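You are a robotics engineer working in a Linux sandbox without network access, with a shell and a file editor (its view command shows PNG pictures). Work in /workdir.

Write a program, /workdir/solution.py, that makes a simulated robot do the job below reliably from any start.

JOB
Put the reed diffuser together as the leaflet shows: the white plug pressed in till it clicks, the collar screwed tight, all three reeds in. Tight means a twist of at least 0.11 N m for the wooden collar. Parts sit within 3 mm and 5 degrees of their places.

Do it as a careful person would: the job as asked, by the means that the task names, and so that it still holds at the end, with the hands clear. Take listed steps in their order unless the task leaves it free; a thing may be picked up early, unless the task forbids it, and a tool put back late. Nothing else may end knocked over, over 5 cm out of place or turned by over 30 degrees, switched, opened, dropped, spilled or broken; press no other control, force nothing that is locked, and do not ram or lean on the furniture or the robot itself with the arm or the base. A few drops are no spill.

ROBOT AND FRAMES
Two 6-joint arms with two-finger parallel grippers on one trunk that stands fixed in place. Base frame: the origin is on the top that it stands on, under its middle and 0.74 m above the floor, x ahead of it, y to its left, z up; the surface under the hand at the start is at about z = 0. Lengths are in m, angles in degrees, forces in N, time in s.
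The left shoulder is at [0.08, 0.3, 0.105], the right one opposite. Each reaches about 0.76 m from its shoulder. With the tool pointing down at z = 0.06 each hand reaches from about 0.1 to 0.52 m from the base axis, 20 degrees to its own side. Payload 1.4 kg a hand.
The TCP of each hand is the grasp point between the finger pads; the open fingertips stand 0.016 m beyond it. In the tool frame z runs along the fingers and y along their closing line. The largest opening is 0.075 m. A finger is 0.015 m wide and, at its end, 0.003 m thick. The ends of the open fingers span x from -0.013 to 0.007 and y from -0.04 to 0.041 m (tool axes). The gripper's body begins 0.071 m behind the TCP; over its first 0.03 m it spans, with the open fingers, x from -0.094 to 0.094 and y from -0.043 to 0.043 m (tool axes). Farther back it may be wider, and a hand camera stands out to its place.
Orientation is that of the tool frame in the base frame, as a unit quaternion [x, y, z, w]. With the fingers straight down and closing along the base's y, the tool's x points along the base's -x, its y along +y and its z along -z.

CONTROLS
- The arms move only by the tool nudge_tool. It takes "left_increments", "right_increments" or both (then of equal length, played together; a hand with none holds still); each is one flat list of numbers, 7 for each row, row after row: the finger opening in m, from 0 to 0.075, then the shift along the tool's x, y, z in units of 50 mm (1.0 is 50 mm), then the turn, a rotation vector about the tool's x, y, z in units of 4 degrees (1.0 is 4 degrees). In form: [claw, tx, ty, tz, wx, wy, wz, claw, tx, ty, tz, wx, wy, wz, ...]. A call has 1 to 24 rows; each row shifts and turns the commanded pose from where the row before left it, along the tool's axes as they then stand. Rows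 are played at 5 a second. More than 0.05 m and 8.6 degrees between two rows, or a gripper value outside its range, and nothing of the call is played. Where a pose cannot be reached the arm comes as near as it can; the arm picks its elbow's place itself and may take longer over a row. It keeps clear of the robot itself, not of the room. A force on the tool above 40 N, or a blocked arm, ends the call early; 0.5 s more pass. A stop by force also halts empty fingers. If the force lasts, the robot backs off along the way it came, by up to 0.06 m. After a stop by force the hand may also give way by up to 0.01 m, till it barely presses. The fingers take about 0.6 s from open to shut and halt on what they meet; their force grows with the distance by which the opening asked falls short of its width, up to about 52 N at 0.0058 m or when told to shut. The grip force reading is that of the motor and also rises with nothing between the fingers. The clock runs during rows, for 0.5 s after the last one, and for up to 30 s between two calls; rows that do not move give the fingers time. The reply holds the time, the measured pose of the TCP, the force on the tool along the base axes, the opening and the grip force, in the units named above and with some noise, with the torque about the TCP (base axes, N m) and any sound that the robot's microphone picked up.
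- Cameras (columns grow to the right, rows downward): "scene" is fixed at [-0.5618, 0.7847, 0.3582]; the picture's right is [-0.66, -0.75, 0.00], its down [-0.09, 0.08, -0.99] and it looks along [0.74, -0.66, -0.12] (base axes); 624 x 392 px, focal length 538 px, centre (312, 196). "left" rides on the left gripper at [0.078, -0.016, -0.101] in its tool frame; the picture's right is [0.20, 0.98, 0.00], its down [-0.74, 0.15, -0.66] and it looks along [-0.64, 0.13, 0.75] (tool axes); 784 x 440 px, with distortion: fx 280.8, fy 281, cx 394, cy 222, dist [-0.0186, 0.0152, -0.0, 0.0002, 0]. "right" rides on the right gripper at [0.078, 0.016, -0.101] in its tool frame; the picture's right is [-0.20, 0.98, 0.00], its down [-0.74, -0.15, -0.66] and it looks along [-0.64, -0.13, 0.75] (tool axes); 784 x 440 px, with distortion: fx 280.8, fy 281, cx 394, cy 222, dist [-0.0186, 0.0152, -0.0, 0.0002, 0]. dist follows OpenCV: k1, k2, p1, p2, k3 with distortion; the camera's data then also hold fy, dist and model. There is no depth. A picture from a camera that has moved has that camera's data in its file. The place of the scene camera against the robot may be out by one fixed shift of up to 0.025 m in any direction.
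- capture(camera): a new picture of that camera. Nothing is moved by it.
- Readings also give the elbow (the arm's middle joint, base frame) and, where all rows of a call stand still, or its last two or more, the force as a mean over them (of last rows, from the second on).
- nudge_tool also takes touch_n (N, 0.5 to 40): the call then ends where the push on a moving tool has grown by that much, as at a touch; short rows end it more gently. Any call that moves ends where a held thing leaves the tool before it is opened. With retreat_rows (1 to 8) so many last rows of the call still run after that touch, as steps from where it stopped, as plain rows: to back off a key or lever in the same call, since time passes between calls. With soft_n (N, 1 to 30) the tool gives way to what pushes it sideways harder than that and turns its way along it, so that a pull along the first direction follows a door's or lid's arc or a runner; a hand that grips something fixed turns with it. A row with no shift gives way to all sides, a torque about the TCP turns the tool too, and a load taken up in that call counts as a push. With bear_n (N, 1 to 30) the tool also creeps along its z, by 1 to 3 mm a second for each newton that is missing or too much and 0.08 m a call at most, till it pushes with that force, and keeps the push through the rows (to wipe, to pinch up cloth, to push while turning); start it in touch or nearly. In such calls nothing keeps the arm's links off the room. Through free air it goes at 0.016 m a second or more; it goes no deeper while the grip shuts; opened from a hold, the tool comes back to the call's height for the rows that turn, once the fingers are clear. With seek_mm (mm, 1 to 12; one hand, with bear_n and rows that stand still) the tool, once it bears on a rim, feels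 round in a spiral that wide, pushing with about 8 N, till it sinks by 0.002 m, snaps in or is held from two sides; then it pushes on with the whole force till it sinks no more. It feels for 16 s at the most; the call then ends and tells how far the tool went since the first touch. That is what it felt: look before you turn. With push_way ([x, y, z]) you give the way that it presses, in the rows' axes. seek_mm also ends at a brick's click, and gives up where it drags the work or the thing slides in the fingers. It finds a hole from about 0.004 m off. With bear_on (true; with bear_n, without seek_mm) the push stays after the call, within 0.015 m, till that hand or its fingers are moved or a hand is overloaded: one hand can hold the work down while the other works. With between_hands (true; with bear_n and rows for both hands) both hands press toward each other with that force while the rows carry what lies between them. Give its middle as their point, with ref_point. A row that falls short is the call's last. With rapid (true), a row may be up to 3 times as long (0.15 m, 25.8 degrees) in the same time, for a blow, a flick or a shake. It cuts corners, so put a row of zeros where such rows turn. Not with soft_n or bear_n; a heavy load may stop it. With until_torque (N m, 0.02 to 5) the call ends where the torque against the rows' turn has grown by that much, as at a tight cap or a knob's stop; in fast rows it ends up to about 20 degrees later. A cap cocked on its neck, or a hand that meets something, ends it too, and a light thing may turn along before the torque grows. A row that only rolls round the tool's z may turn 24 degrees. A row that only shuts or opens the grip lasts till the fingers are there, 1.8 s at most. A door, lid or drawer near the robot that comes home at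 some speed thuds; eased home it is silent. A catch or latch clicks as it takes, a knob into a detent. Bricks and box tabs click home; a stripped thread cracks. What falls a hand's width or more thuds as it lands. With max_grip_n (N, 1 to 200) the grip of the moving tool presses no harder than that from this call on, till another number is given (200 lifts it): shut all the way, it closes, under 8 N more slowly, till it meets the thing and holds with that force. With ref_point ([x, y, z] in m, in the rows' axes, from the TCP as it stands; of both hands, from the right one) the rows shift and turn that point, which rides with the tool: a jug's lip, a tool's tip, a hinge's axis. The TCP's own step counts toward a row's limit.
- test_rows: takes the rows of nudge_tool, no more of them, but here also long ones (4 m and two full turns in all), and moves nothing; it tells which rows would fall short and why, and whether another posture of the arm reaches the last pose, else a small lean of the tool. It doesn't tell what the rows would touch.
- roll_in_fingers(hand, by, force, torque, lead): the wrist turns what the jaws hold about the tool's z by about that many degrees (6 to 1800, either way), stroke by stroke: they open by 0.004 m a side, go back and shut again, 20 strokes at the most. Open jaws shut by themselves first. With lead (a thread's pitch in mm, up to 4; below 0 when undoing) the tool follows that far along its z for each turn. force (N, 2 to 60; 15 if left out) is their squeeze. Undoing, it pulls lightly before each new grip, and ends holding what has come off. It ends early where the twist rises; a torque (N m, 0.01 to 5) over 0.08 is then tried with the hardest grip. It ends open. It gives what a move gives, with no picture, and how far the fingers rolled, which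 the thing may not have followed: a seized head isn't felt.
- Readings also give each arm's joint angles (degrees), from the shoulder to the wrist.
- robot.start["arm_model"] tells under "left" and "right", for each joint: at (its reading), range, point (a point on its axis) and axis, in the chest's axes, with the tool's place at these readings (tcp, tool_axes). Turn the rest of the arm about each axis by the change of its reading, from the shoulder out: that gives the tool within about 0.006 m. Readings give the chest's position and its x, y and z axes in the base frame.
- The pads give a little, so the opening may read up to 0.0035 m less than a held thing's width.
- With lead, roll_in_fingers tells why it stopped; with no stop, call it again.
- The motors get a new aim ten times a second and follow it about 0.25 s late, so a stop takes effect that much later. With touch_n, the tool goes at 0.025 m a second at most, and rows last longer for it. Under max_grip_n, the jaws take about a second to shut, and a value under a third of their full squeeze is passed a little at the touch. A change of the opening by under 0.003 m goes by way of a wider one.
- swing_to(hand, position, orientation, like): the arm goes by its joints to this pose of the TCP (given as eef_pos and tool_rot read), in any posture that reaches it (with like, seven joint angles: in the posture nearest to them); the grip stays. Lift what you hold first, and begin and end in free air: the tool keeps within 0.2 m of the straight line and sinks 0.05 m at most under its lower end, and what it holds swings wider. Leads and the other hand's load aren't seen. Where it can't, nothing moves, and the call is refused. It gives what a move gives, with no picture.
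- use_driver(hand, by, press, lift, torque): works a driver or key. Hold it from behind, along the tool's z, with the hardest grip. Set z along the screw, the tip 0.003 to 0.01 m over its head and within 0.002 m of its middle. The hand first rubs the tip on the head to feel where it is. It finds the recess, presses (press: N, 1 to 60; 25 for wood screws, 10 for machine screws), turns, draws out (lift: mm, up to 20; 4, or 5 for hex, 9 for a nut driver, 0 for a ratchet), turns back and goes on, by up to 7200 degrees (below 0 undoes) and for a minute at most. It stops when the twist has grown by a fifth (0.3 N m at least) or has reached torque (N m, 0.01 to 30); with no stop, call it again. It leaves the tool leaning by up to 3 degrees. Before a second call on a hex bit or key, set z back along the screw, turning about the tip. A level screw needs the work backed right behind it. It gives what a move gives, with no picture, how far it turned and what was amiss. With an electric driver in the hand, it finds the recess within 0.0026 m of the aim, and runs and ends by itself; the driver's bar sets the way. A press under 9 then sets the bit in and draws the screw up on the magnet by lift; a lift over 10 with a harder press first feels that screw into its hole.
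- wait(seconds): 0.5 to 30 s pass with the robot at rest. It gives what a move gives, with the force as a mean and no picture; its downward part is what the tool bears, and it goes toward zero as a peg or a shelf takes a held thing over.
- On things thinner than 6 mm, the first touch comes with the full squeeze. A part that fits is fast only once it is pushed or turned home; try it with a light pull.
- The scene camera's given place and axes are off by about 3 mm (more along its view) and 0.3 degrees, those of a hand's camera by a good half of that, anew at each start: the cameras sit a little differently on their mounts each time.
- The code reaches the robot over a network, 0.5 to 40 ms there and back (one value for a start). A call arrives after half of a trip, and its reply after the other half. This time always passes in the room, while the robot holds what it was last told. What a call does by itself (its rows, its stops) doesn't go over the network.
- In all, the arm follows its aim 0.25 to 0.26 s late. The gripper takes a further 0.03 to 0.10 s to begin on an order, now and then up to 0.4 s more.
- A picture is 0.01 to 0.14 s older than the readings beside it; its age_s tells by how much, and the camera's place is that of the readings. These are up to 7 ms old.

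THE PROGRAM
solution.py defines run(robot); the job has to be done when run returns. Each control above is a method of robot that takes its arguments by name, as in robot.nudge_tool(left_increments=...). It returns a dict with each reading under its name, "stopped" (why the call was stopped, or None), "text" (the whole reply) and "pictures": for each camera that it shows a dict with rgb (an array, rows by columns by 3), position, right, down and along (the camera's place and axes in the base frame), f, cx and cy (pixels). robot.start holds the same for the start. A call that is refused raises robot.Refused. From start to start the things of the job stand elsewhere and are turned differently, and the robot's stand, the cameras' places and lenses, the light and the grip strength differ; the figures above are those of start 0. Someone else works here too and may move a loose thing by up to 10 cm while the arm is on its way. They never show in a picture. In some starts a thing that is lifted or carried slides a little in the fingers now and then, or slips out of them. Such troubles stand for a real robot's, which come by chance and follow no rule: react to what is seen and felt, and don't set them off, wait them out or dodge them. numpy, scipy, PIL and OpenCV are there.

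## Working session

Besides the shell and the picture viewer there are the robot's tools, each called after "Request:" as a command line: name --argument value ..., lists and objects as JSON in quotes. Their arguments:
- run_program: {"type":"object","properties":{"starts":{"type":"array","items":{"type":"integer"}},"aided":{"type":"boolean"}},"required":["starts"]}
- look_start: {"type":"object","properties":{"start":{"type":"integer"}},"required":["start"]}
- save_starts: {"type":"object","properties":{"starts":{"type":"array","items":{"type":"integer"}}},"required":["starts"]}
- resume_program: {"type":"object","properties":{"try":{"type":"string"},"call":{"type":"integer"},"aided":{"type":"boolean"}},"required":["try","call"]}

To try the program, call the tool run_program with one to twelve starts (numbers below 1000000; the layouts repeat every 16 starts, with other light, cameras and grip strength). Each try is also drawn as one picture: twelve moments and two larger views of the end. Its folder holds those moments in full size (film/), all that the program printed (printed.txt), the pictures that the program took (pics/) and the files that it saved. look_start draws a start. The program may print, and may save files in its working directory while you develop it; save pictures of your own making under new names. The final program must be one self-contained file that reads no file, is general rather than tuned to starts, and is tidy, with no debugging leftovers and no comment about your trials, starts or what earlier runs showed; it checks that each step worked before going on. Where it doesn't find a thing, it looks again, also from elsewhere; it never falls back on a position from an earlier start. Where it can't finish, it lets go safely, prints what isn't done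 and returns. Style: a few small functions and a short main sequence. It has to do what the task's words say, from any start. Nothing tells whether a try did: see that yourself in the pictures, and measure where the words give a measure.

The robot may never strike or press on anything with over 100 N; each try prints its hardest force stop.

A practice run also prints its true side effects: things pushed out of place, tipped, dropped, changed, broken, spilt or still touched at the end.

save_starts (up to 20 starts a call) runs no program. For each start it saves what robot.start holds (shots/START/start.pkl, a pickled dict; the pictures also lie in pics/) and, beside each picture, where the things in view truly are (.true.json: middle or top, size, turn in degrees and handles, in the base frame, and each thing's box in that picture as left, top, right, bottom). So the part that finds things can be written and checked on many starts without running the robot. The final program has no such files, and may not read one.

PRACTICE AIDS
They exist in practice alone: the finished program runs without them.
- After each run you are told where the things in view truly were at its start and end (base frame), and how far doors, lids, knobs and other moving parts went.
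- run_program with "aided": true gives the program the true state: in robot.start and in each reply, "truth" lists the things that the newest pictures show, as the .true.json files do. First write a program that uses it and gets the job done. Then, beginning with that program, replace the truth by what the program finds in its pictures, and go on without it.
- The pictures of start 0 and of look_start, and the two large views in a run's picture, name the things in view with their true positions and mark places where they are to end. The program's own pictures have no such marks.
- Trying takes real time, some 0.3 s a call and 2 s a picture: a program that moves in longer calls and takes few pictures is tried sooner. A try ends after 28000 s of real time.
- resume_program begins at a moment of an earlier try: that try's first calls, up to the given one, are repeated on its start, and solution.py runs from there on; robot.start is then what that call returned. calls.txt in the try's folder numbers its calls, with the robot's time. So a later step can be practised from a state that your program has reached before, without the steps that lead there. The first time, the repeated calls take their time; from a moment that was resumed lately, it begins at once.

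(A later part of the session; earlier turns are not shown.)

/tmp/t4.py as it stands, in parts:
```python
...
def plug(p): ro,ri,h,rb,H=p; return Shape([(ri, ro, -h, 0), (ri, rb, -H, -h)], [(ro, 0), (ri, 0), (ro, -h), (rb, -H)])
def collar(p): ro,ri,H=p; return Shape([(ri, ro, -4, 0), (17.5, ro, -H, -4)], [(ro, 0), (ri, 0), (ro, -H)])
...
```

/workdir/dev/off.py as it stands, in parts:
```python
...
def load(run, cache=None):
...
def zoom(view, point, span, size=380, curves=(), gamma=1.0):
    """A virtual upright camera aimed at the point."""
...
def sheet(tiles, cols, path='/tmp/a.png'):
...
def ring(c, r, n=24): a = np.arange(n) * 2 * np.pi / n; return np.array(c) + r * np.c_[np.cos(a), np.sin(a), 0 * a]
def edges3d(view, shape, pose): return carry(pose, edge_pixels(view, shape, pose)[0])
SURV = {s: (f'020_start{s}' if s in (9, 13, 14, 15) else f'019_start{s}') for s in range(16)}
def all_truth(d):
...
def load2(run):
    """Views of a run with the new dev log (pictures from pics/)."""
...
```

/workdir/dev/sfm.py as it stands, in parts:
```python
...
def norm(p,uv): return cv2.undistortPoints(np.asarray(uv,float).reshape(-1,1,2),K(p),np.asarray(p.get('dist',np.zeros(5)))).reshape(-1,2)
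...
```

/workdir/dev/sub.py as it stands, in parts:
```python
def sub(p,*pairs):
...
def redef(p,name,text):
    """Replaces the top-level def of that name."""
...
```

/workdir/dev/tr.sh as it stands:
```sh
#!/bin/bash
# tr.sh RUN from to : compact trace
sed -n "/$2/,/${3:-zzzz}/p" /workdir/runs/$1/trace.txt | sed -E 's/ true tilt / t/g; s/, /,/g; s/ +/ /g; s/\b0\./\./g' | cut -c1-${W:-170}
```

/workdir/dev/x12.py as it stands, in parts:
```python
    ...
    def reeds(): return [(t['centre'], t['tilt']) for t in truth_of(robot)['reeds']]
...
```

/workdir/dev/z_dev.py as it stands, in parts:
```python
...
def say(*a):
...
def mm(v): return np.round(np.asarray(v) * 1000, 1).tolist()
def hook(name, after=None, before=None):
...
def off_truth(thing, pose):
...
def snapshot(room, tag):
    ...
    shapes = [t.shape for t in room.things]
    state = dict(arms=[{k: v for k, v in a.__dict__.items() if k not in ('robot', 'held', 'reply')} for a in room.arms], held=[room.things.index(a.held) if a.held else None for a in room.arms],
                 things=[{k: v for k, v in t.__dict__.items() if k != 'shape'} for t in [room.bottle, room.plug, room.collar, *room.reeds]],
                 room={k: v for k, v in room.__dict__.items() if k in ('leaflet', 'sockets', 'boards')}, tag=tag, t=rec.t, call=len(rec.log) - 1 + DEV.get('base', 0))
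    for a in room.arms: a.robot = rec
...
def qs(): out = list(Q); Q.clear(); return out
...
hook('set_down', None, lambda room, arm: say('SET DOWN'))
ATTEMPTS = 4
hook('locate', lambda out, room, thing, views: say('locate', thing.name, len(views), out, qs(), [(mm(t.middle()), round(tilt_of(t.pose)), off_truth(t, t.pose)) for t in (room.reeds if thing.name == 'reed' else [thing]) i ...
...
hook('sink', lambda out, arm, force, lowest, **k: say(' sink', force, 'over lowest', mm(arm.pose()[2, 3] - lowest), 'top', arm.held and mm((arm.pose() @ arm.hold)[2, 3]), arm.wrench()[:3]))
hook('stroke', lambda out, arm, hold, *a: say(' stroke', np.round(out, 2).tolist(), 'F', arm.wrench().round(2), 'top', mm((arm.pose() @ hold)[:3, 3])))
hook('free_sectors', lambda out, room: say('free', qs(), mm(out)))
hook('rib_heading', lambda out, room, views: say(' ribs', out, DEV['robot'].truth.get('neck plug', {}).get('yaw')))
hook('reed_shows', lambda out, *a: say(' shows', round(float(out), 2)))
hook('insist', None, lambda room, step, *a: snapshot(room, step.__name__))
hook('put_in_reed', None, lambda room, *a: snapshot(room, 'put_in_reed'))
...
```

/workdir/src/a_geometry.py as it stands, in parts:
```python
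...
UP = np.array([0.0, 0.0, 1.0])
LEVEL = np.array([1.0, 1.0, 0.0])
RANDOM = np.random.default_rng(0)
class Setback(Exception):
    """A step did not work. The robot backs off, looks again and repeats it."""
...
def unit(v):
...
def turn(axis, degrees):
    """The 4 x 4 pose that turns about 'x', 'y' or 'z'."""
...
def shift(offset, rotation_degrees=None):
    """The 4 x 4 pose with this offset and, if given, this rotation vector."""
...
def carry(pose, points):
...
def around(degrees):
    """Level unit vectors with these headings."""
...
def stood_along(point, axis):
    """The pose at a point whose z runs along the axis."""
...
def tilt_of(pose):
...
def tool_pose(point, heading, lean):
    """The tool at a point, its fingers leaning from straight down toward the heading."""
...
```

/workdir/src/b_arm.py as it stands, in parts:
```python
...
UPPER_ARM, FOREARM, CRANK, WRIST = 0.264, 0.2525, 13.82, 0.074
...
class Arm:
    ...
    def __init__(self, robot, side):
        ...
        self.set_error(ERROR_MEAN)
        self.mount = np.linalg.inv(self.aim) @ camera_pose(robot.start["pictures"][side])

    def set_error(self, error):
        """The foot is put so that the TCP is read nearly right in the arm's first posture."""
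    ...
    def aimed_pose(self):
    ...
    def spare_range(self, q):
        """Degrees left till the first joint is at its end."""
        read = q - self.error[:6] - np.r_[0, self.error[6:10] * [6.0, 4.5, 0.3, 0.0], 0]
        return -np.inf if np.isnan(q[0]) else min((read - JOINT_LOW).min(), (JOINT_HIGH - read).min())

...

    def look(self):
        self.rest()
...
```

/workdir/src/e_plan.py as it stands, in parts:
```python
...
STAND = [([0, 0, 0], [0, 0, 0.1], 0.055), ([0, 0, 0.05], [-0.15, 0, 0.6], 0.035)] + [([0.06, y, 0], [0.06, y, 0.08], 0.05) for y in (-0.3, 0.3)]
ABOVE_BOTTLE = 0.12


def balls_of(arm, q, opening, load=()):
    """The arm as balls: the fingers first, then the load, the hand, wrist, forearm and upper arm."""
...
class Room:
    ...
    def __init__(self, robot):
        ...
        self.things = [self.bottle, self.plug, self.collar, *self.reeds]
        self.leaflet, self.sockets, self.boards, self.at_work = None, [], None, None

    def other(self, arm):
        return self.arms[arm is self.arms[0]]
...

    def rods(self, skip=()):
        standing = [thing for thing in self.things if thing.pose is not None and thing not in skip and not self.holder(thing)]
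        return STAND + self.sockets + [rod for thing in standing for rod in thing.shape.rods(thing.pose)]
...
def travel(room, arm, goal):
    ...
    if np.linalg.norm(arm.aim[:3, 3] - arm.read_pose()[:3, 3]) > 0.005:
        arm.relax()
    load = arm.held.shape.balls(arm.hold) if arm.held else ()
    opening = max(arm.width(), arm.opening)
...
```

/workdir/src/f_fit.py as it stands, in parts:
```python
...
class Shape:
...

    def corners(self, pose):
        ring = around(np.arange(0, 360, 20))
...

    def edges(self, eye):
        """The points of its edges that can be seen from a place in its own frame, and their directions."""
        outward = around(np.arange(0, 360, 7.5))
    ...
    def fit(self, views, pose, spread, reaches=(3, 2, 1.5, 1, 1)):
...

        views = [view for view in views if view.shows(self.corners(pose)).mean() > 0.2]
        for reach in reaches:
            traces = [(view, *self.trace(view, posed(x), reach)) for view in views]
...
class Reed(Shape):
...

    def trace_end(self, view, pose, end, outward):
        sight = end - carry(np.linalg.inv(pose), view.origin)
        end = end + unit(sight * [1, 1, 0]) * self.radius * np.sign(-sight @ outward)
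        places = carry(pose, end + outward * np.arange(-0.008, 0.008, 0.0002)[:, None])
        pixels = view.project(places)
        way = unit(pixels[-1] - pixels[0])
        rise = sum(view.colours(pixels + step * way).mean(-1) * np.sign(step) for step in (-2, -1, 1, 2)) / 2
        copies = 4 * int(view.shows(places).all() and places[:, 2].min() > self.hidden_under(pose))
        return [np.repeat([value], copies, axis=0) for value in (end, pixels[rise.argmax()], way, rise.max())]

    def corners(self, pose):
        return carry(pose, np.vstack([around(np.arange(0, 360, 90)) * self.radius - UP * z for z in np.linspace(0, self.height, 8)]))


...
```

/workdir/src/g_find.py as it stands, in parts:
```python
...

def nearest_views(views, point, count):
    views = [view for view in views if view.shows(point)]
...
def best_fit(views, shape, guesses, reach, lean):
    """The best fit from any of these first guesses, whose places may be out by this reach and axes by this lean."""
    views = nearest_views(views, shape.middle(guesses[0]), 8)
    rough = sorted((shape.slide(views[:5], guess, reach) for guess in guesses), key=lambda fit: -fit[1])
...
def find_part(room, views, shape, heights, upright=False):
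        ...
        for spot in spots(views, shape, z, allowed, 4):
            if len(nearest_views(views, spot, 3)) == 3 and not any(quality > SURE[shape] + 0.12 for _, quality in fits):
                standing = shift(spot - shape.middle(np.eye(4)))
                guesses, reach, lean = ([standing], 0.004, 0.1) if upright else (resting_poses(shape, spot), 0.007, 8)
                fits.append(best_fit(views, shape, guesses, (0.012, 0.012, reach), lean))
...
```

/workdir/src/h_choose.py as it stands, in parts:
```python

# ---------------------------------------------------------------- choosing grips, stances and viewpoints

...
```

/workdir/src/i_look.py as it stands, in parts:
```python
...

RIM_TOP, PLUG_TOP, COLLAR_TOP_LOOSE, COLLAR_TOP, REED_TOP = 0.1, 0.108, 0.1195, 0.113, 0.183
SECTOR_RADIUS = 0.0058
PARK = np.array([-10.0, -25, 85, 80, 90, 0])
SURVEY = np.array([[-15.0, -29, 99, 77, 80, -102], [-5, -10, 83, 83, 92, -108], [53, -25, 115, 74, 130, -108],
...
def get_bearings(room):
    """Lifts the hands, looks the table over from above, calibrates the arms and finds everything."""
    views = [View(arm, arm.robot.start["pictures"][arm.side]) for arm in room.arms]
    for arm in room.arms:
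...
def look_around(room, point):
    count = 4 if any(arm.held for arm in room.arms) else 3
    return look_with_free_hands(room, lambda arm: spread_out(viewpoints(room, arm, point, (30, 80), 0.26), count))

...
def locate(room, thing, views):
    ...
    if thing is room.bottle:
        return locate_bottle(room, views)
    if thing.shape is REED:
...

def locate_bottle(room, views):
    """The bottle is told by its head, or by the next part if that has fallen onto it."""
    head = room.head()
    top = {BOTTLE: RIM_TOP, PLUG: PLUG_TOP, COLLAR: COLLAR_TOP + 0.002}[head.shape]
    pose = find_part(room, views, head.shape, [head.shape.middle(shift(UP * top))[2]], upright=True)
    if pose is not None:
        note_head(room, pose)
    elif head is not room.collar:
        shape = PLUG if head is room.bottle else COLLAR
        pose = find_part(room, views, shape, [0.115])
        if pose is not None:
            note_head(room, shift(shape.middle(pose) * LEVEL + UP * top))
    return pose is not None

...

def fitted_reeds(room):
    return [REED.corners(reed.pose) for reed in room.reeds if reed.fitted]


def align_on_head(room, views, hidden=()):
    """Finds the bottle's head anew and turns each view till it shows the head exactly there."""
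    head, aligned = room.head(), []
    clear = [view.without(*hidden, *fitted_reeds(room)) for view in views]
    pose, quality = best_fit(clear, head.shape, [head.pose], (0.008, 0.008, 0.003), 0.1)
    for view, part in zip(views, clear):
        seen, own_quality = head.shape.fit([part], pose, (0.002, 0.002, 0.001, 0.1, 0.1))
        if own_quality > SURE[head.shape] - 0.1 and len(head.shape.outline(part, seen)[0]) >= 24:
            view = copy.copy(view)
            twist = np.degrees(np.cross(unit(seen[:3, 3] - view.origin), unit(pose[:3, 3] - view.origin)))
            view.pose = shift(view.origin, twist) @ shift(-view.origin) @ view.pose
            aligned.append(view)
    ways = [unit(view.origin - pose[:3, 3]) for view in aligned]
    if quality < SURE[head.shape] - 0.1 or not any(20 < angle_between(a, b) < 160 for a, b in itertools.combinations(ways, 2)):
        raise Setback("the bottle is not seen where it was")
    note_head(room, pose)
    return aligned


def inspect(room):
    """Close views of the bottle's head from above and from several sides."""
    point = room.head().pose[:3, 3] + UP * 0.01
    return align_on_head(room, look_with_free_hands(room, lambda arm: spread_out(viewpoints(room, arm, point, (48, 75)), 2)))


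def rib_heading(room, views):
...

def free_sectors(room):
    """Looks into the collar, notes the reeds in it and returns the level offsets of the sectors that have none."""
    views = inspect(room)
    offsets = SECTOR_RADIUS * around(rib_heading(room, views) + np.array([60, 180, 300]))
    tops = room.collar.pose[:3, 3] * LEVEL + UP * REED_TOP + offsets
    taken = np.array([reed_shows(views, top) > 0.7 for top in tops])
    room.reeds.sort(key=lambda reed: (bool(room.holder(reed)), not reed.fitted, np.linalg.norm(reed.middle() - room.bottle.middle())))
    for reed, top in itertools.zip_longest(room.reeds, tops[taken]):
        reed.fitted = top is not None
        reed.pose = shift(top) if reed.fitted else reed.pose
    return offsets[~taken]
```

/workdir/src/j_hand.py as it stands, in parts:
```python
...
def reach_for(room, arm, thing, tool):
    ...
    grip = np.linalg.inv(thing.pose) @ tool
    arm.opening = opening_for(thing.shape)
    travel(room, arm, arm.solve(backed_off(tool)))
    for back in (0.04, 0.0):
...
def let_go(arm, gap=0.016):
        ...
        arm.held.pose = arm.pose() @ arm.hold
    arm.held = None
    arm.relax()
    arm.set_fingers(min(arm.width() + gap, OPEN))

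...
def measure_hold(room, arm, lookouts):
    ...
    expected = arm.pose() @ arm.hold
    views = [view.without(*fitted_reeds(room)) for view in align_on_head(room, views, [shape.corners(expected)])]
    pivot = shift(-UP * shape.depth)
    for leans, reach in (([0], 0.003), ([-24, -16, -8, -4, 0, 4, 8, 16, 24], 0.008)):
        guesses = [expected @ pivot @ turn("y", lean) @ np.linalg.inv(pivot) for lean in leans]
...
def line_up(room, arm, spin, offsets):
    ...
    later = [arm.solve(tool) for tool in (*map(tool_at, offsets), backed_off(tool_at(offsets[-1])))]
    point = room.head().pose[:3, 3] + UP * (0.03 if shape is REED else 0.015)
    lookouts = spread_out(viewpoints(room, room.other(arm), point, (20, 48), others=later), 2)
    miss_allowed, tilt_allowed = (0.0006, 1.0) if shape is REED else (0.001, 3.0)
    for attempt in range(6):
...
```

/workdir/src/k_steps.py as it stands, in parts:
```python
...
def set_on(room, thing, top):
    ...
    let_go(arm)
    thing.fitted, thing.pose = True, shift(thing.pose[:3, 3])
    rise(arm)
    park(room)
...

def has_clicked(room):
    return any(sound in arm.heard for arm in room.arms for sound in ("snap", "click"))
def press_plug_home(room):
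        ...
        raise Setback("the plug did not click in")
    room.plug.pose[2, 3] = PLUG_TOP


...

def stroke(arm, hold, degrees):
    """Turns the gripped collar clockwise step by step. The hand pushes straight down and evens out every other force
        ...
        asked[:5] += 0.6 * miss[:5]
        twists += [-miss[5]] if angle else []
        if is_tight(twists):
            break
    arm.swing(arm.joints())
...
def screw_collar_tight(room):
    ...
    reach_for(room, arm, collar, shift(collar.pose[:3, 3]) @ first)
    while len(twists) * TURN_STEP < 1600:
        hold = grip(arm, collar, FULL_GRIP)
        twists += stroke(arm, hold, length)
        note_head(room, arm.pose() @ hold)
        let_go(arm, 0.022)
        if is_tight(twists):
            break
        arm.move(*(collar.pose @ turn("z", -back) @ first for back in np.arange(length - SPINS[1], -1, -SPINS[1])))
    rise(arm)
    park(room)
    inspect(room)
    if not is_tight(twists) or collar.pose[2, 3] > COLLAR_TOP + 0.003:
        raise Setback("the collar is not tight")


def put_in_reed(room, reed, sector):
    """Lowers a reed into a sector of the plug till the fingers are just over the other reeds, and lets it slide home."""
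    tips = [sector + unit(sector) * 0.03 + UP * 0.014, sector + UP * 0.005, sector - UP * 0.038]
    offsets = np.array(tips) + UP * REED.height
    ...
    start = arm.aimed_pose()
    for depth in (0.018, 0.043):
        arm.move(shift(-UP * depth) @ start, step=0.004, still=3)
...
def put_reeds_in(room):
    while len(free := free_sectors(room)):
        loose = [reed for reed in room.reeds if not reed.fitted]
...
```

```bash
cd /workdir && python - <<'E'
exec(open('/workdir/dev/off.py').read())
import re
for s in (0,11,5,3,10):
    tr=open(f'runs/022_start{s}/trace.txt').read(); i=int(re.findall(r'\[(\d+) \d+s\]  stroke \[',tr)[-1])
    log=pickle.load(open(f'runs/022_start{s}/log.pkl','rb'))['log']; side=[x for x in log[i][1] if 'incr' in x][0].split('_')[0]
    print(s,side,[(round(r[side+'_mean force'][2]),-r[side+'_moment'][2]) for n,k,r in log[i-6:i] if side+'_mean force' in r], log[i-1][2][side+'_grip_force'])
    ys=[]
    for n,k,r in log[i-70:i+8]:
        T={t['name']:t for t in r.get('truth') or []}
        if n=='capture' and 'wooden collar' in T and 'diffuser bottle' in T: ys.append((int(T['diffuser bottle']['yaw']),int(T['wooden collar']['yaw']-T['diffuser bottle']['yaw'])%360))
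    print('   ',ys[-5:])
E
dev/tr.sh 022_start3 "== set_plug" "== press" | grep -v aligned | cut -c1-140 | tail -22
```

```text
0 right [(18, 0.02), (22, 0.02), (22, -0.1), (23, -0.15), (24, -0.16), (24, -0.16)] 51.1
    [(-148, 322), (-148, 180), (-149, 37), (-149, 256), (-177, 230)]
11 left [(23, -0.04), (23, -0.07), (23, -0.04), (22, -0.15), (23, -0.16), (22, -0.22)] 57.1
    [(49, 71), (49, 71), (49, 295), (49, 162), (31, 93)]
5 left [(22, -0.01), (23, -0.09), (22, -0.11), (23, -0.14), (23, -0.2), (24, -0.21)] 54.8
    [(9, 86), (9, 86), (9, 86), (9, 86), (-9, 36)]
3 left [(18, 0.01), (22, -0.04), (23, -0.04), (23, -0.28), (23, -0.26), (22, -0.22)] 49.3
    [(153, 213), (153, 213), (153, 213), (153, 213), (114, 213)]
10 right [(23, -0.24), (23, -0.2), (21, -0.12), (23, -0.22), (24, -0.28), (24, -0.2)] 54.6
    [(-105, 2), (-105, 2), (-105, 2), (-105, 2), (176, 1)]
[60 72s] == set_plug_in call 60
[60 72s] pick plug left 20
[63 106s] sight [.81] moved [2.1,.2,.0] err [2.8,.7,-.4] t0
[66 109s] SETBACK the plug is not seen where it was [.22]
[91 156s] locate bottle 6 True [.46] [([420.2,123.7,99.7],0,'err [1.2,.7,-.3] t0')]
[111 200s] locate plug 6 True [.78] [([244.5,157.3,8.5],2,'err [2.5,1.3,-1.5] t0')]
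[111 200s] pick plug left 20
[114 207s] sight [.89] moved [1.9,.1,.0] err [4.3,1.4,-1.5] t0
[117 210s] sight [.81] moved [.6,.8,-.0] err [5.0,2.2,-1.5] t0
[123 215s] sight [.72] moved [-.0,-.2,-.0] err [5.0,2.0,-1.5] t0
[124 217s] grip .0284 [-1.2,.0,8.8]
[135 239s] hold [.44,.76] tip-head [-1.0,2.5,23.5] tilt 1.5 H [-1.0,.5,7.0] part err [3.0,.1,-.2] t3 head err [.8,.7,-.7] t0
[146 252s] hold [.41,.76] tip-head [-.4,.1,24.2] tilt .3 H [-1.1,.8,7.0] part err [3.2,.8,-.4] t1 head err [1.6,.6,-.7] t0
[153 261s] sink 6 over lowest 16.2 top 118.4 [ .54 -.55 8.36]
[153 261s] SETBACK the plug did not come to rest in its place []
[171 296s] locate bottle 4 True [.53] [([421.6,123.0,99.7],0,'err [2.6,-.0,-.3] t0')]
[180 314s] hold [.46,.67] tip-head [-1.8,-2.2,21.6] tilt .3 H [-.7,-.0,6.6] part err [2.8,.5,.1] t2 head err [2.7,.8,-1.5] t0
[192 325s] hold [.52,.79] tip-head [2.0,.1,23.0] tilt 1.0 H [-1.2,-.1,6.7] part err [3.1,.8,-.5] t2 head err [2.3,.7,-.6] t0
[204 336s] hold [.58,.72] tip-head [-.2,.7,25.3] tilt .9 H [.1,-.1,5.9] part err [1.7,.6,.3] t2 head err [1.7,1.1,-1.0] t0
[211 345s] sink 6 over lowest 10.4 top 111.1 [ .94 -.21 8.01]
[215 353s] == press_plug_home call 215
```

```bash
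cd /workdir && cat > dev/turns.py <<'E'
import pickle,re,sys,glob,numpy as np
for run in sorted(glob.glob(f'/workdir/runs/{sys.argv[1]}_*'),key=lambda r:int(r.split('start')[1])):
    tr=open(run+'/trace.txt').read(); log=pickle.load(open(run+'/log.pkl','rb'))['log']
    m=re.search(r'\[(\d+) \d+s\] == screw',tr)
    if not m: continue
    e=re.search(r'\[(\d+) \d+s\] == put',tr); ys=[]
    for n,k,r in log[int(m.group(1)):int(e.group(1)) if e else None]:
        T={t['name']:t for t in r.get('truth') or []}
        if n=='capture' and 'wooden collar' in T and 'diffuser bottle' in T: ys.append(T['wooden collar']['yaw']-T['diffuser bottle']['yaw'])
    d=-((np.diff(ys)+330)%360-330); last=re.findall(r'stroke \[([^]]*)\]',tr)
    print(run.split('/')[-1], d.sum(), d[abs(d)>1].tolist(), ','.join(last).replace(' ','').replace('0.','.').split(',')[-5:])
E
python dev/turns.py 022; cat runs/015_start9/printed.txt | tail -30 | cut -c1-130
```

```text
022_start0 720.0 [134.0, 134.0, 142.0, 143.0, 141.0, 26.0] ['.04', '.1', '.15', '.16', '.16']
022_start1 719.0 [134.0, 134.0, 134.0, 134.0, 135.0, 48.0] ['.25', '.28', '.26', '.25', '.26']
022_start2 720.0 [133.0, 134.0, 134.0, 133.0, 150.0, 36.0] ['.08', '.12', '.2', '.26', '.25']
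022_start3 720.0 [128.0, 127.0, 125.0, 112.0, 5.0, 112.0, 111.0] ['.1', '.09', '.28', '.26', '.22']
022_start4 720.0 [144.0, 141.0, 141.0, 149.0, 145.0] ['.21', '.25', '.22', '.24', '.23']
022_start5 720.0 [120.0, 120.0, 116.0, 104.0, 104.0, 105.0, 50.0] ['.09', '.11', '.14', '.2', '.21']
022_start6 720.0 [145.0, 139.0, 142.0, 141.0, 127.0, 26.0] ['.07', '.04', '.15', '.25', '.25']
022_start7 719.0 [119.0, 120.0, 120.0, 119.0, 119.0, 119.0, 3.0] ['.04', '.06', '.28', '.25', '.24']
022_start8 720.0 [142.0, 141.0, 142.0, 141.0, 140.0, 14.0] ['.02', '.06', '.14', '.19', '.27']
022_start9 720.0 [141.0, 142.0, 141.0, 142.0, 148.0, 6.0] ['.1', '.14', '.24', '.27', '.26']
022_start10 720.0 [149.0, 149.0, 149.0, 150.0, 122.0] ['.2', '.12', '.22', '.28', '.2']
022_start11 719.0 [127.0, 127.0, 127.0, 136.0, 133.0, 69.0] ['.07', '.04', '.15', '.16', '.22']
0 19.9 [-0.3  0.1 11.3] [ 0.105 -0.085 -0.025] 0.02 cop [ 5. 10.] [207.4  39.4 107.8] rel -33 b 105 [0.197, 0.036] 0
0 19.9 [ 0.1 -0.6 16.3] [ 0.2    0.015 -0.015] -0.02 cop [-0.  8.] [207.3  39.9 107.4] rel -33 b 105 [0.197, 0.036] 0
0 20.0 [ 1.5 -2.4 20.7] [ 0.225 -0.065 -0.02 ] -0.1 cop [11. -2.] [207.1  39.9 107.2] rel -33 b 105 [0.197, 0.036] 0
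0 20.0 [-1.1  1.3 17.8] [-0.05  -0.255  0.   ] 0.03 cop [8. 5.] [207.2  39.2 107.2] rel -33 b 105 [0.197, 0.036] 0
6 14.4 [-0.3 -0.2 18.3] [ 0.005 -0.16   0.05 ] 0.05 cop [ 7. -1.] [207.2  39.4 107.2] rel -38 b 105 [0.197, 0.036] 0
12 8.1 [-0.8  1.  17. ] [-0.185 -0.055  0.04 ] 0.1 cop [-2. -5.] [206.9  38.9 107.1] rel -45 b 105 [0.197, 0.036] 0
18 2.4 [ 0.2 -0.5 21.2] [-0.165 -0.205  0.075] 0.13 cop [ 11. -10.] [206.9  39.  106.8] rel -50 b 105 [0.197, 0.036] 0
24 -3.5 [-0.4  1.2 17.5] [-0.235  0.045  0.09 ] 0.14 cop [-5. -6.] [206.4  38.5 106.9] rel -56 b 105 [0.197, 0.036] 0
28 -7.0 [ 0.1  0.1 20.6] [-0.03   0.005  0.065] 0.16 cop [ 0. -1.] [206.2  38.9 106.7] rel -59 b 105 [0.197, 0.036] 0
32 -10.7 [ 0.4  0.2 18.6] [0.02  0.045 0.09 ] 0.17 cop [-0.  2.] [206.1  39.  106.8] rel -62 b 104 [0.197, 0.036] 0
36 -14.8 [-0.5 -0.4 20.6] [ 0.08  -0.035  0.1  ] 0.17 cop [-1.  2.] [206.4  39.3 106.7] rel -66 b 104 [0.197, 0.036] 0
40 -18.6 [ 0.1  0.2 19. ] [-0.11  -0.085  0.165] 0.21 cop [ 5. -5.] [206.7  39.5 106.7] rel -69 b 103 [0.197, 0.036] 0
44 -22.8 [-0.9 -0.  18.4] [-0.065 -0.105  0.145] 0.16 cop [ 0. -4.] [206.4  39.2 106.7] rel -73 b 103 [0.197, 0.036] 0
48 -26.7 [-0.3  0.6 20.8] [-0.145 -0.085  0.17 ] 0.3 cop [ 3. -4.] [206.   38.7 106.4] rel -73 b 99 [0.197, 0.036] 0
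52 -30.7 [-0.8  0.1 19.1] [-0.04  -0.155  0.145] 0.22 cop [ 4. -2.] [205.5  39.3 106.6] rel -73 b 95 [0.196, 0.036] 0
56 -34.4 [-0.6 -0.1 21.2] [-0.05  -0.115  0.18 ] 0.3 cop [ 2. -3.] [204.8  39.4 106.4] rel -73 b 92 [0.196, 0.037] 0
```

```bash
cd /workdir && python - <<'E'
exec(open('/workdir/dev/off.py').read())
import re
tiles=[]
for s,k in ((6,-1),(7,-1),(8,1),(0,-1)):
    tr=open(f'runs/022_start{s}/trace.txt').read(); i=int(re.findall(r'\[(\d+) \d+s\]  ribs',tr)[k])
    arms,V,d=load2(f'022_start{s}'); n=int(re.search(rf'\[{i} \d+s\]  aligned \d+ of (\d+)',tr).group(1)); ix=[c for c in d['caps'] if c<=i][-n:]
    c=np.array(eval(re.search(rf'\[{i} \d+s\]  aligned .*\] (\[.*\])',tr).group(1)))/1000
    print(s,i,ix,[(t['centre'],t['tilt']) for t in V[ix[0]].reeds][:1], c)
    tiles+=[zoom(V[j],c+UP*.025,.11,size=270) for j in (ix+ix)[:4]]
sheet(tiles,4)
E
```

```text
6 451 [440, 443, 447, 450] [([0.372, 0.1, 0.095], 2)] [0.38   0.0999 0.1156]
7 493 [481, 485, 489, 492] [([0.315, -0.091, 0.095], 1)] [ 0.3214 -0.0855  0.1101]
8 518 [507, 510, 514, 517] [([0.08, -0.064, 0.095], 2)] [ 0.0866 -0.0599  0.1121]
0 539 [535, 538] [([0.239, -0.045, 0.095], 3)] [ 0.2407 -0.0522  0.1152]
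```

View /tmp/a.png

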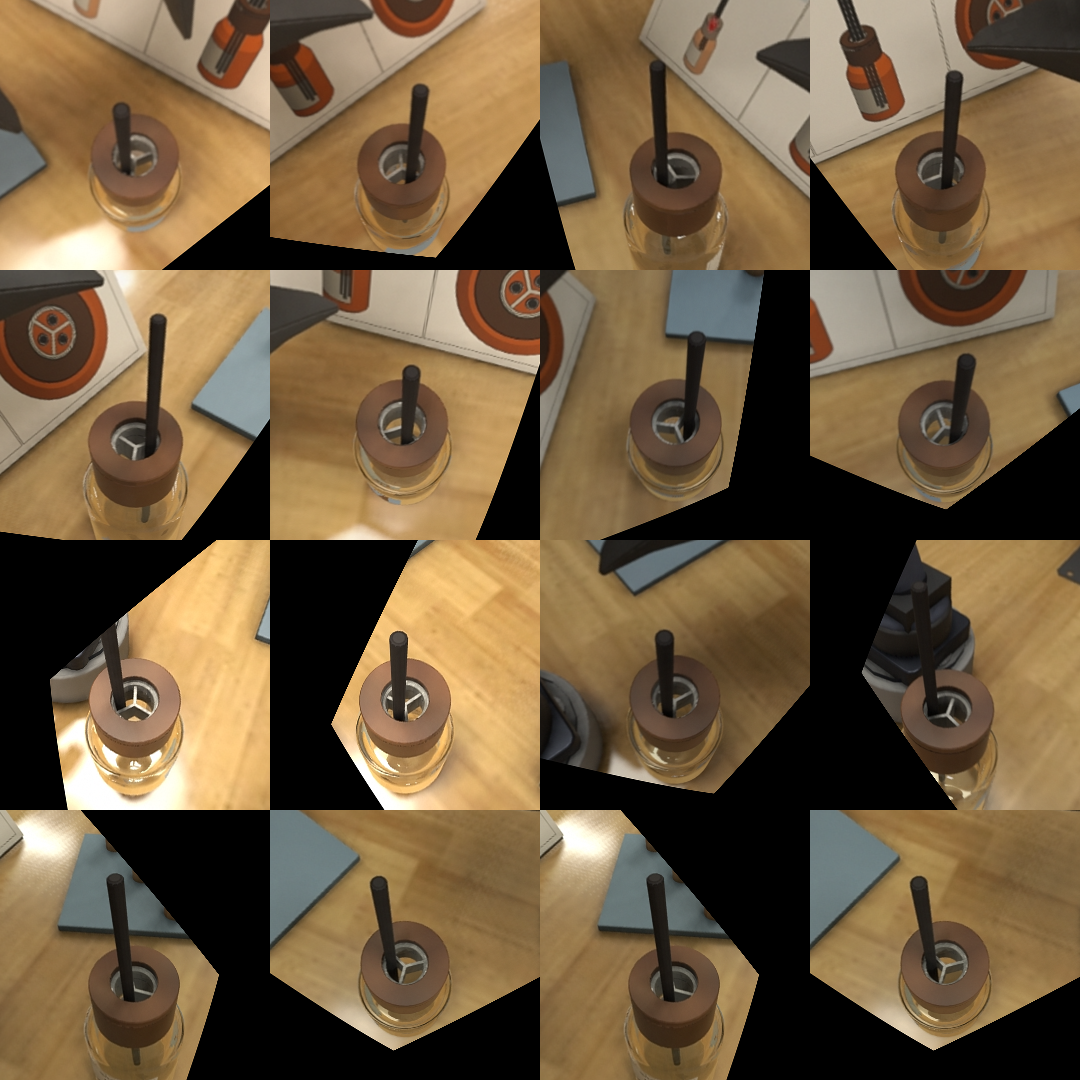

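```bash
cd /workdir
python - <<'E'
exec(open('/workdir/dev/sub.py').read())
sub('b_arm.py','''        """Degrees left till the first joint is at its end."""''','''        """Degrees left till the first joint is at its end, or the wrist too near the arm's upright axis."""''',
'''        return -np.inf if np.isnan(q[0]) else min((read - JOINT_LOW).min(), (JOINT_HIGH - read).min())''',
'''        wrist_out = np.sin(np.radians(np.cumsum(q[1:4]) - [0, CRANK, 0])) @ [UPPER_ARM, FOREARM, WRIST]
        return -np.inf if np.isnan(q[0]) else min((read - JOINT_LOW).min(), (JOINT_HIGH - read).min(), (wrist_out - 0.03) / 0.004)''',
'''        self.mount = np.linalg.inv(self.aim) @ camera_pose(robot.start["pictures"][side])
''','''        self.mount = np.linalg.inv(self.aim) @ camera_pose(robot.start["pictures"][side])
        self.first_view = View(self, robot.start["pictures"][side])
''','''    def look(self):''','''    def would_see(self, tool, points):
        """Whether all these points would be in the picture, beside the open fingers."""
        return self.first_view.shows(carry(self.first_view.tool @ np.linalg.inv(tool), points)).all()

    def look(self):''')
sub('e_plan.py','''        self.leaflet, self.sockets, self.boards, self.at_work = None, [], None, None
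''','''        self.leaflet, self.sockets, self.boards, self.at_work = None, [], None, None
        self.turned = 0.0  # by how many degrees the collar has been screwed down
''','''    def rods(self, skip=()):
        standing''','''    def has_clicked(self):
        return any(sound in arm.heard for arm in self.arms for sound in ("snap", "click"))

    def head_top(self):
        if self.collar.fitted:
            return max(COLLAR_TOP_LOOSE - PITCH * self.turned / 360, COLLAR_TOP)
        return (PLUG_TOP if self.has_clicked() else PLUG_TOP_LOOSE) if self.plug.fitted else RIM_TOP

    def note_head(self, pose):
        """Notes where on the table the bottle's head is, and with it all that is fitted."""
        place = pose[:3, 3] * LEVEL
        for thing in self.things:
            if thing.fitted:
                thing.pose = shift(place - self.bottle.pose[:3, 3] * LEVEL) @ thing.pose
        self.bottle.pose = shift(place + UP * RIM_TOP)
        self.head().pose = shift(place + UP * self.head_top())

    def rods(self, skip=()):
        standing''','''ABOVE_BOTTLE = 0.12
''','''ABOVE_BOTTLE = 0.12
RIM_TOP, PLUG_TOP_LOOSE, PLUG_TOP, COLLAR_TOP_LOOSE, COLLAR_TOP, REED_TOP = 0.1, 0.111, 0.108, 0.119, 0.113, 0.183
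PITCH, SECTOR_RADIUS = 0.003, 0.0058
''')
sub('f_fit.py','''        views = [view for view in views if view.shows(self.corners(pose)).mean() > 0.2]
''','''        views = self.seen_in(views, pose)
''','''    def edges(self, eye):
        """The points''','''    def seen_in(self, views, pose):
        """The views that show a fair share of the part, the nearest first."""
        views = [view for view in views if view.shows(self.corners(pose)).mean() > 0.2]
        return sorted(views, key=lambda view: np.linalg.norm(view.origin - self.middle(pose)))

    def edges(self, eye):
        """The points''')
s=open('src/f_fit.py').read(); i=s.index('    def trace_end'); j=s.index('    def corners',i)
s=s[:i]+'''    def trace_end(self, view, pose, end, outward):
        """The end lies where the colour stops being that of the rod."""
        sight = end - carry(np.linalg.inv(pose), view.origin)
        end = end + unit(sight * LEVEL) * self.radius * np.sign(-sight @ outward)
        places = carry(pose, end + outward * np.arange(-0.018, 0.01, 0.0002)[:, None])
        pixels = view.project(places)
        colours = view.colours(pixels)
        unlike = np.minimum(np.linalg.norm(colours - np.median(colours[:40], axis=0), axis=1), 0.16)
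        last = np.cumsum(0.08 - unlike).argmax()
        usable = view.shows(places).all() and places[:, 2].min() > self.hidden_under(pose) and 30 < last < len(places) - 5
        return [np.repeat([value], 4 * usable, axis=0) for value in (end, pixels[last], unit(pixels[-1] - pixels[0]), 0.1)]

'''+s[j:]
s=s.replace("for z in np.linspace(0, self.height, 8)]))","for z in np.linspace(0, self.height, 15)]))")
open('src/f_fit.py','w').write(s)
redef('g_find.py','nearest_views','')
sub('g_find.py','views = nearest_views(views, shape.middle(guesses[0]), 8)','views = shape.seen_in(views, guesses[0])[:8]',
 'if len(nearest_views(views, spot, 3)) == 3 and not','if sum(view.shows(spot) for view in views) >= 3 and not',
 'guesses, reach, lean = ([standing], 0.004, 0.1) if upright','guesses, reach, lean = ([standing], 0.002, 0.1) if upright')
redef('h_choose.py','viewpoints','''
def viewpoints(room, arm, points, elevations, nearest=0.15, others=()):
    """Postures from which the arm's camera has these points in its picture and a free sight of the first:
    (merit, joint angles, direction to the camera)."""
    clearance, other, found = room.gauge(arm, OPEN, others=others), room.other(arm), []
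    centres, radii = balls_of(other, other.joints(), other.width())
    ranges = [(-180, 180), (0, 85), (-110, 110), (-1.15, 1.15), (-0.55, 0.1), (nearest, 0.48)]
    for heading, lean, roll, right, down, distance in RANDOM.uniform(*np.transpose(ranges), (20000, 6)):
        tool = tool_pose(0, heading, lean) @ turn("z", roll)
        lens = tool @ arm.lens()
        way = -lens[:3, :3] @ unit(np.array([right, down, 1]))
        tool[:3, 3] = points[0] + way * distance - lens[:3, 3]
        if not (elevations[0] < np.degrees(np.arcsin(way[2])) < elevations[1] and tool[2, 3] > ABOVE_BOTTLE + 0.02):
            continue
        q, sight = arm.solve(tool), points[0] + way * np.arange(0.05, distance, 0.015)[:, None]
        if arm.spare_range(q) > 2 and arm.would_see(tool, points):
            free_sight = min((cdist(sight, centres) - radii).min(), room.distance_to_leaflet(sight).min(), distance_to_rods(sight, STAND).min())
            if free_sight > 0.005 and (free := clearance(q)) > 0.022:
                found.append((min(free, 0.04) + min(free_sight, 0.03) - 0.25 * distance - abs(q - PARK).sum() * 4e-5, q, way))
        if len(found) == 150:
            break
    return found


def column(point, heights, radius):
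    """Points round an upright column: its middle line at the first height, then its rims at the others."""
    return point + np.vstack([UP * heights[0], *(around(np.arange(0, 360, 60)) * radius + UP * z for z in heights[1:])])
''')
sub('i_look.py','''RIM_TOP, PLUG_TOP, COLLAR_TOP_LOOSE, COLLAR_TOP, REED_TOP = 0.1, 0.108, 0.1195, 0.113, 0.183
SECTOR_RADIUS = 0.0058
''','','views = [View(arm, arm.robot.start["pictures"][arm.side]) for arm in room.arms]','views = [arm.first_view for arm in room.arms]',
'viewpoints(room, arm, point, (30, 80), 0.26)','viewpoints(room, arm, column(point, (0, 0), 0.05), (30, 80), 0.26)')
redef('i_look.py','note_head','')
redef('i_look.py','locate_bottle','''
def locate_bottle(room, views):
    """The bottle is told by its head, or by the next part if that has fallen onto it."""
    head = room.head()
    pose = find_part(room, views, head.shape, [head.shape.middle(shift(UP * room.head_top()))[2]], upright=True)
    if pose is None and head is not room.collar:
        shape = PLUG if head is room.bottle else COLLAR
        fallen = find_part(room, views, shape, [0.115])
        pose = None if fallen is None else shift(shape.middle(fallen))
    if pose is not None:
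        room.note_head(pose)
    return pose is not None
''')
redef('i_look.py','fitted_reeds','''
def fitted_reeds(room):
    """The corners of what stands out of the bottle."""
    corners = [REED.corners(reed.pose) for reed in room.reeds if reed.fitted]
    return [points[points[:, 2] > PLUG_TOP - 0.012] for points in corners]


def from_two_sides(views, point):
    ways = [unit((view.origin - point) * LEVEL) for view in views]
    return any(abs(np.cross(a, b)[2]) > 0.3 for a, b in itertools.combinations(ways, 2))
''')
redef('i_look.py','align_on_head','''
def align_on_head(room, views, hidden=()):
    """Finds the bottle's head anew and turns each view till it shows the head exactly there."""
    head, aligned = room.head(), []
    clear = [view.without(*hidden, *fitted_reeds(room)) for view in views]
    pose, _ = best_fit(clear, head.shape, [head.pose], (0.008, 0.008, 0.0), 0.1)
    for view, part in zip(views, clear):
        seen, quality = best_fit([part], head.shape, [pose], (0.003, 0.003, 0.001), 0.1)
        if quality > SURE[head.shape] - 0.1 and len(head.shape.outline(part, seen)[0]) >= 24:
            view = copy.copy(view)
            twist = np.degrees(np.cross(unit(pose[:3, 3] - view.origin), unit(seen[:3, 3] - view.origin)))
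            view.pose = shift(view.origin, -twist) @ shift(-view.origin) @ view.pose
            aligned.append(view)
    if not from_two_sides(aligned, pose[:3, 3]):
        raise Setback("the bottle is not seen where it was")
    room.note_head(pose)
    return aligned
''')
redef('i_look.py','inspect','''
def inspect(room):
    """Close views of the bottle's head from above and from several sides."""
    points, count = column(room.head().pose[:3, 3], (0.015, -0.02, 0.06), 0.02), 3 if any(arm.held for arm in room.arms) else 2
    return align_on_head(room, look_with_free_hands(room, lambda arm: spread_out(viewpoints(room, arm, points, (48, 72)), count)))
''')
redef('i_look.py','reed_shows','''
def standing_reed(views, foot):
    """The pose of a reed that stands out of the collar at this point, however it leans, or None."""
    slopes = np.array([[x, y, 1] for x, y in itertools.product(np.linspace(-0.07, 0.07, 9), repeat=2)])
    feet = foot + np.vstack([0 * UP, 0.0013 * around(np.arange(0, 360, 60))])
    lines = feet[:, None, None] + slopes[:, None] * np.arange(0.002, 0.06, 0.003)[:, None]
    shares = []
    for view in views:
        tones, shown = view.colours(view.project(lines)), view.shows(lines)
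        black = (tones.max(-1) < 0.47) & (np.ptp(tones, axis=-1) < 0.08)
        shares.append(((black & shown).sum(-1) + 1) / (shown.sum(-1) + 1))
    share = np.min(shares, axis=0)
    if share.max() < 0.8:
        return None
    first, last = lines[share > share.max() - 0.06].mean(0)[[0, -1]]
    return stood_along(first + unit(last - first) * (REED_TOP - first[2]), last - first)
''')
redef('i_look.py','free_sectors','''
def free_sectors(room):
    """Looks into the collar, notes the reeds in it and returns the level offsets of the sectors that have none."""
    views = inspect(room)
    offsets = SECTOR_RADIUS * around(rib_heading(room, views) + np.array([60, 180, 300]))
    poses = [standing_reed(views, room.collar.pose[:3, 3] + 1.1 * offset) for offset in offsets]
    room.reeds.sort(key=lambda reed: (bool(room.holder(reed)), not reed.fitted, np.linalg.norm(reed.middle() - room.bottle.middle())))
    for reed, pose in itertools.zip_longest(room.reeds, [pose for pose in poses if pose is not None]):
        reed.fitted = pose is not None
        reed.pose = pose if reed.fitted else reed.pose
    return [offset for offset, pose in zip(offsets, poses) if pose is None]
''')
sub('j_hand.py','''    arm.opening = opening_for(thing.shape)
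''','''    arm.set_fingers(opening_for(thing.shape))
''','''    arm.held = None
    arm.relax()
''','''    arm.held = None
''','''    pivot = shift(-UP * shape.depth)
''','''    if not from_two_sides(shape.seen_in(views, expected), shape.middle(expected)):
        raise Setback(f"the {arm.held.name} is hidden")
    pivot = shift(-UP * shape.depth)
''','''    point = room.head().pose[:3, 3] + UP * (0.03 if shape is REED else 0.015)
    lookouts = spread_out(viewpoints(room, room.other(arm), point, (20, 48), others=later), 2)
''','''    points = column(room.head().pose[:3, 3], (0.03, -0.02, 0.08) if shape is REED else (0.015, -0.005, 0.05), 0.02)
    lookouts = spread_out(viewpoints(room, room.other(arm), points, (20, 48), others=later), 2)
''')
redef('k_steps.py','has_clicked','')
s=open('src/k_steps.py').read().replace('has_clicked(room)','room.has_clicked()'); open('src/k_steps.py','w').write(s)
sub('k_steps.py','''    thing.fitted, thing.pose = True, shift(thing.pose[:3, 3])
''','''    thing.fitted = True
    room.note_head(room.bottle.pose)
''','''    room.plug.pose[2, 3] = PLUG_TOP
''','''    room.note_head(room.plug.pose)
''','''def stroke(arm, hold, degrees):''','''def stroke(room, arm, hold, degrees):''','''    arm.relax()
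    start, twists = arm.aimed_pose(), []''','''    start, twists, turned_before = arm.pose(), [], room.turned''',
'''        twists += [-miss[5]] if angle else []
''','''        twists += [-miss[5]] if angle else []
        room.turned = turned_before + angle
''','''    while len(twists) * TURN_STEP < 1600:
        hold = grip(arm, collar, FULL_GRIP)
        twists += stroke(arm, hold, length)
        note_head(room, arm.pose() @ hold)
        let_go(arm, 0.022)
        if is_tight(twists):
            break
        arm.move(*(collar.pose @ turn("z", -back) @ first for back in np.arange(length - SPINS[1], -1, -SPINS[1])))
    rise(arm)
    park(room)
    inspect(room)
    if not is_tight(twists) or collar.pose[2, 3] > COLLAR_TOP + 0.003:
        raise Setback("the collar is not tight")
''','''    while True:
        hold = grip(arm, collar, FULL_GRIP)
        twists += stroke(room, arm, hold, length)
        let_go(arm, 0.022)
        room.note_head(arm.pose() @ hold)
        if is_tight(twists) or len(twists) * TURN_STEP > 1500:
            break
        arm.move(*(collar.pose @ turn("z", -back) @ first for back in np.arange(length - SPINS[1], -1, -SPINS[1])))
        arm.settle(collar.pose @ first, tolerance=0.001)
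    rise(arm)
    park(room)
    if not is_tight(twists) or room.head_top() > COLLAR_TOP + 0.001:
        raise Setback("the collar is not down and tight")
''','sector + UP * 0.005, sector - UP * 0.038]','sector + UP * 0.007, sector - UP * 0.031]','for depth in (0.018, 0.043):','for depth in (0.02, 0.038):')
sub('/workdir/dev/z_dev.py',"hook('reed_shows', lambda out, *a: say(' shows', round(float(out), 2)))\n","",
"hook('stroke', lambda out, arm, hold, *a:","hook('stroke', lambda out, room, arm, hold, *a:",
"say('free', qs(), mm(out)))","say('free', qs(), len(out), [(round(tilt_of(r.pose), 1), off_truth(r, r.pose)) for r in room.reeds if r.fitted]))",
"('robot', 'held', 'reply')","('robot', 'held', 'reply', 'first_view')","('leaflet', 'sockets', 'boards')","('leaflet', 'sockets', 'boards', 'turned')","ATTEMPTS = 4","ATTEMPTS = 6")
s=open('dev/off.py').read().replace("def edges3d(view, shape, pose): return carry(pose, edge_pixels(view, shape, pose)[0])\n",""); open('dev/off.py','w').write(s)
E
cat > /tmp/t5.py <<'E'
exec(open('/workdir/dev/off.py').read())
import re
for s in range(int(sys.argv[1]),12,2):
    run=f'022_start{s}'; tr=open(f'runs/{run}/trace.txt').read(); arms,V,d=load2(run); room=Room(arms[0].robot); room.arms=arms; line=f'{s}: '
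    for m in re.finditer(r'\[(\d+) \d+s\]  aligned \d+ of (\d+) .*\] (\[.*\])\n.*ribs',tr):
        i,n,c=int(m.group(1)),int(m.group(2)),np.array(eval(m.group(3)))/1000; views=[V[k] for k in [k for k in d['caps'] if k<=i][-n:]]
        room.plug.fitted=room.collar.fitted=True; room.turned=800; room.plug.pose=room.collar.pose=room.bottle.pose=shift(c); room.note_head(shift(c))
        true={tuple(t['centre']) for v in views for t in v.reeds if np.linalg.norm((t['centre']-c)*LEVEL)<.012 and t['centre'][2]<.1}
        for r in room.reeds: r.pose=np.eye(4); r.fitted=False
        inspect=lambda room: align_on_head(room,views)
        try: free=free_sectors(room); line+=f' {n}v {3-len(free)}/{len(true)}'+str([round(tilt_of(r.pose)) for r in room.reeds if r.fitted])
        except Setback as e: line+=' SB'
    print(line,flush=True)
E
export OMP_NUM_THREADS=1; (python /tmp/t5.py 0 > /tmp/o0.txt 2>&1 & python /tmp/t5.py 1 > /tmp/o1.txt 2>&1; wait); cat /tmp/o0.txt /tmp/o1.txt | sort -n
```

```text
0:  4v 0/0[] 2v 0/0[] 4v 1/1[1] 2v 1/1[1] 2v 1/1[5]
1:  4v 0/0[] 2v 0/0[] 4v 0/1[] 2v 0/0[]
2:  4v 0/0[] 2v 0/0[] 2v 0/0[] 2v 0/0[]
3:  4v 0/0[] 4v 1/1[1] 2v 1/1[3] 2v 0/1[] 2v 1/1[1]
4:  4v 0/0[] 4v 1/1[1] 4v 2/2[2, 4] 2v 2/2[1, 2]
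5:  4v 0/0[] 2v 0/0[] 2v 0/0[] 2v 0/0[]
6:  4v 0/0[] 4v 0/1[]
7:  4v 0/0[] 4v 1/1[4]
8:  4v 0/0[] 4v 1/1[3] 4v 1/1[4] 4v 1/1[4]
9:  4v 0/0[] 4v 1/1[2] 2v 1/1[2]
10:  4v 0/0[] 2v 0/0[] 4v 0/1[] 2v 1/1[2]
11:  4v 0/0[] 4v 1/1[2] 2v 1/1[2] 2v 1/1[2] 2v 1/1[2]
```

```bash
cd /workdir && cat > /tmp/t6.py <<'E'
exec(open('/workdir/dev/off.py').read())
import re
for s,k in ((1,2),(3,3),(6,1),(10,2),(0,4)):
    run=f'022_start{s}'; tr=open(f'runs/{run}/trace.txt').read(); arms,V,d=load2(run); room=Room(arms[0].robot); room.arms=arms
    m=list(re.finditer(r'\[(\d+) \d+s\]  aligned \d+ of (\d+) .*\] (\[.*\])\n.*ribs',tr))[k]
    i,n,c=int(m.group(1)),int(m.group(2)),np.array(eval(m.group(3)))/1000; views=[V[k] for k in [k for k in d['caps'] if k<=i][-n:]]
    room.plug.fitted=room.collar.fitted=True; room.turned=800; room.plug.pose=room.collar.pose=room.bottle.pose=shift(c); room.note_head(shift(c))
    views=align_on_head(room,views); c=room.collar.pose[:3,3]
    print(s,{(tuple(t['centre']),t['tilt']) for v in views for t in v.reeds if np.linalg.norm((t['centre']-c)*LEVEL)<.012}, c)
    slopes = np.array([[x, y, 1] for x, y in itertools.product(np.linspace(-0.12, 0.12, 17), repeat=2)]); feet=c+np.array([[x,y,0] for x,y in itertools.product(np.arange(-.01,.0101,.001),repeat=2)])
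    lines = feet[:, None, None] + slopes[:, None] * np.arange(0.002, 0.06, 0.006)[:, None]
    g=sum(np.maximum(v.colours(v.project(lines)).max(-1),.3).mean(-1) for v in views); a,b=np.unravel_index(g.argmin(),g.shape); print('  best',((feet[a]-c)*1000).round(),slopes[b])
    for v in views: t=v.colours(v.project(lines[a,b])); print('    ',t.max(1).round(2)[::2],np.ptp(t,axis=1).round(2)[::2])
E
python /tmp/t6.py
```

```text
1 {((0.265, 0.035, 0.095), 2)} [0.2695 0.0278 0.113 ]
  best [-1.  8.  0.] [0.015 0.045 1.   ]
     [0.35 0.36 0.36 0.36 0.36] [0.04 0.05 0.05 0.06 0.06]
     [0.28 0.33 0.34 0.34 0.34] [0.06 0.06 0.07 0.09 0.1 ]
     [0.25 0.31 0.31 0.31 0.31] [0.11 0.11 0.08 0.09 0.09]
     [0.21 0.3  0.29 0.3  0.  ] [0.07 0.09 0.1  0.09 0.  ]
3 {((0.425, 0.133, 0.095), 0)} [0.4263 0.1283 0.113 ]
  best [-2.  7.  0.] [0.015 0.015 1.   ]
     [0.29 0.33 0.34 0.32 0.33] [0.05 0.07 0.09 0.1  0.1 ]
     [0.24 0.32 0.32 0.32 0.31] [0.05 0.08 0.08 0.09 0.09]
6 {((0.372, 0.1, 0.095), 2)} [0.3807 0.1016 0.113 ]
  best [-7.  1.  0.] [ 0.015 -0.045  1.   ]
     [0.43 0.45 0.44 0.44 0.43] [0.08 0.08 0.08 0.08 0.08]
     [0.33 0.38 0.37 0.38 0.37] [0.07 0.08 0.08 0.08 0.09]
     [0.32 0.34 0.33 0.32 0.32] [0.06 0.06 0.07 0.07 0.07]
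     [0.3  0.34 0.35 0.36 0.36] [0.05 0.06 0.06 0.05 0.06]
10 {((0.242, -0.05, 0.095), 1)} [ 0.2448 -0.0539  0.113 ]
  best [-3.  6.  0.] [ 0.03  -0.015  1.   ]
     [0.24 0.33 0.33 0.34 0.35] [0.07 0.1  0.09 0.1  0.09]
     [0.35 0.4  0.4  0.4  0.39] [0.07 0.08 0.09 0.09 0.1 ]
     [0.27 0.33 0.33 0.34 0.34] [0.05 0.06 0.07 0.07 0.07]
     [0.29 0.35 0.35 0.35 0.33] [0.04 0.06 0.06 0.06 0.05]
0 {((0.239, -0.045, 0.095), 3)} [ 0.2411 -0.0521  0.113 ]
  best [1. 9. 0.] [0.015 0.03  1.   ]
     [0.27 0.27 0.3  0.29 0.3 ] [0.09 0.06 0.07 0.07 0.06]
     [0.36 0.37 0.37 0.37 0.36] [0.04 0.05 0.05 0.06 0.05]
```

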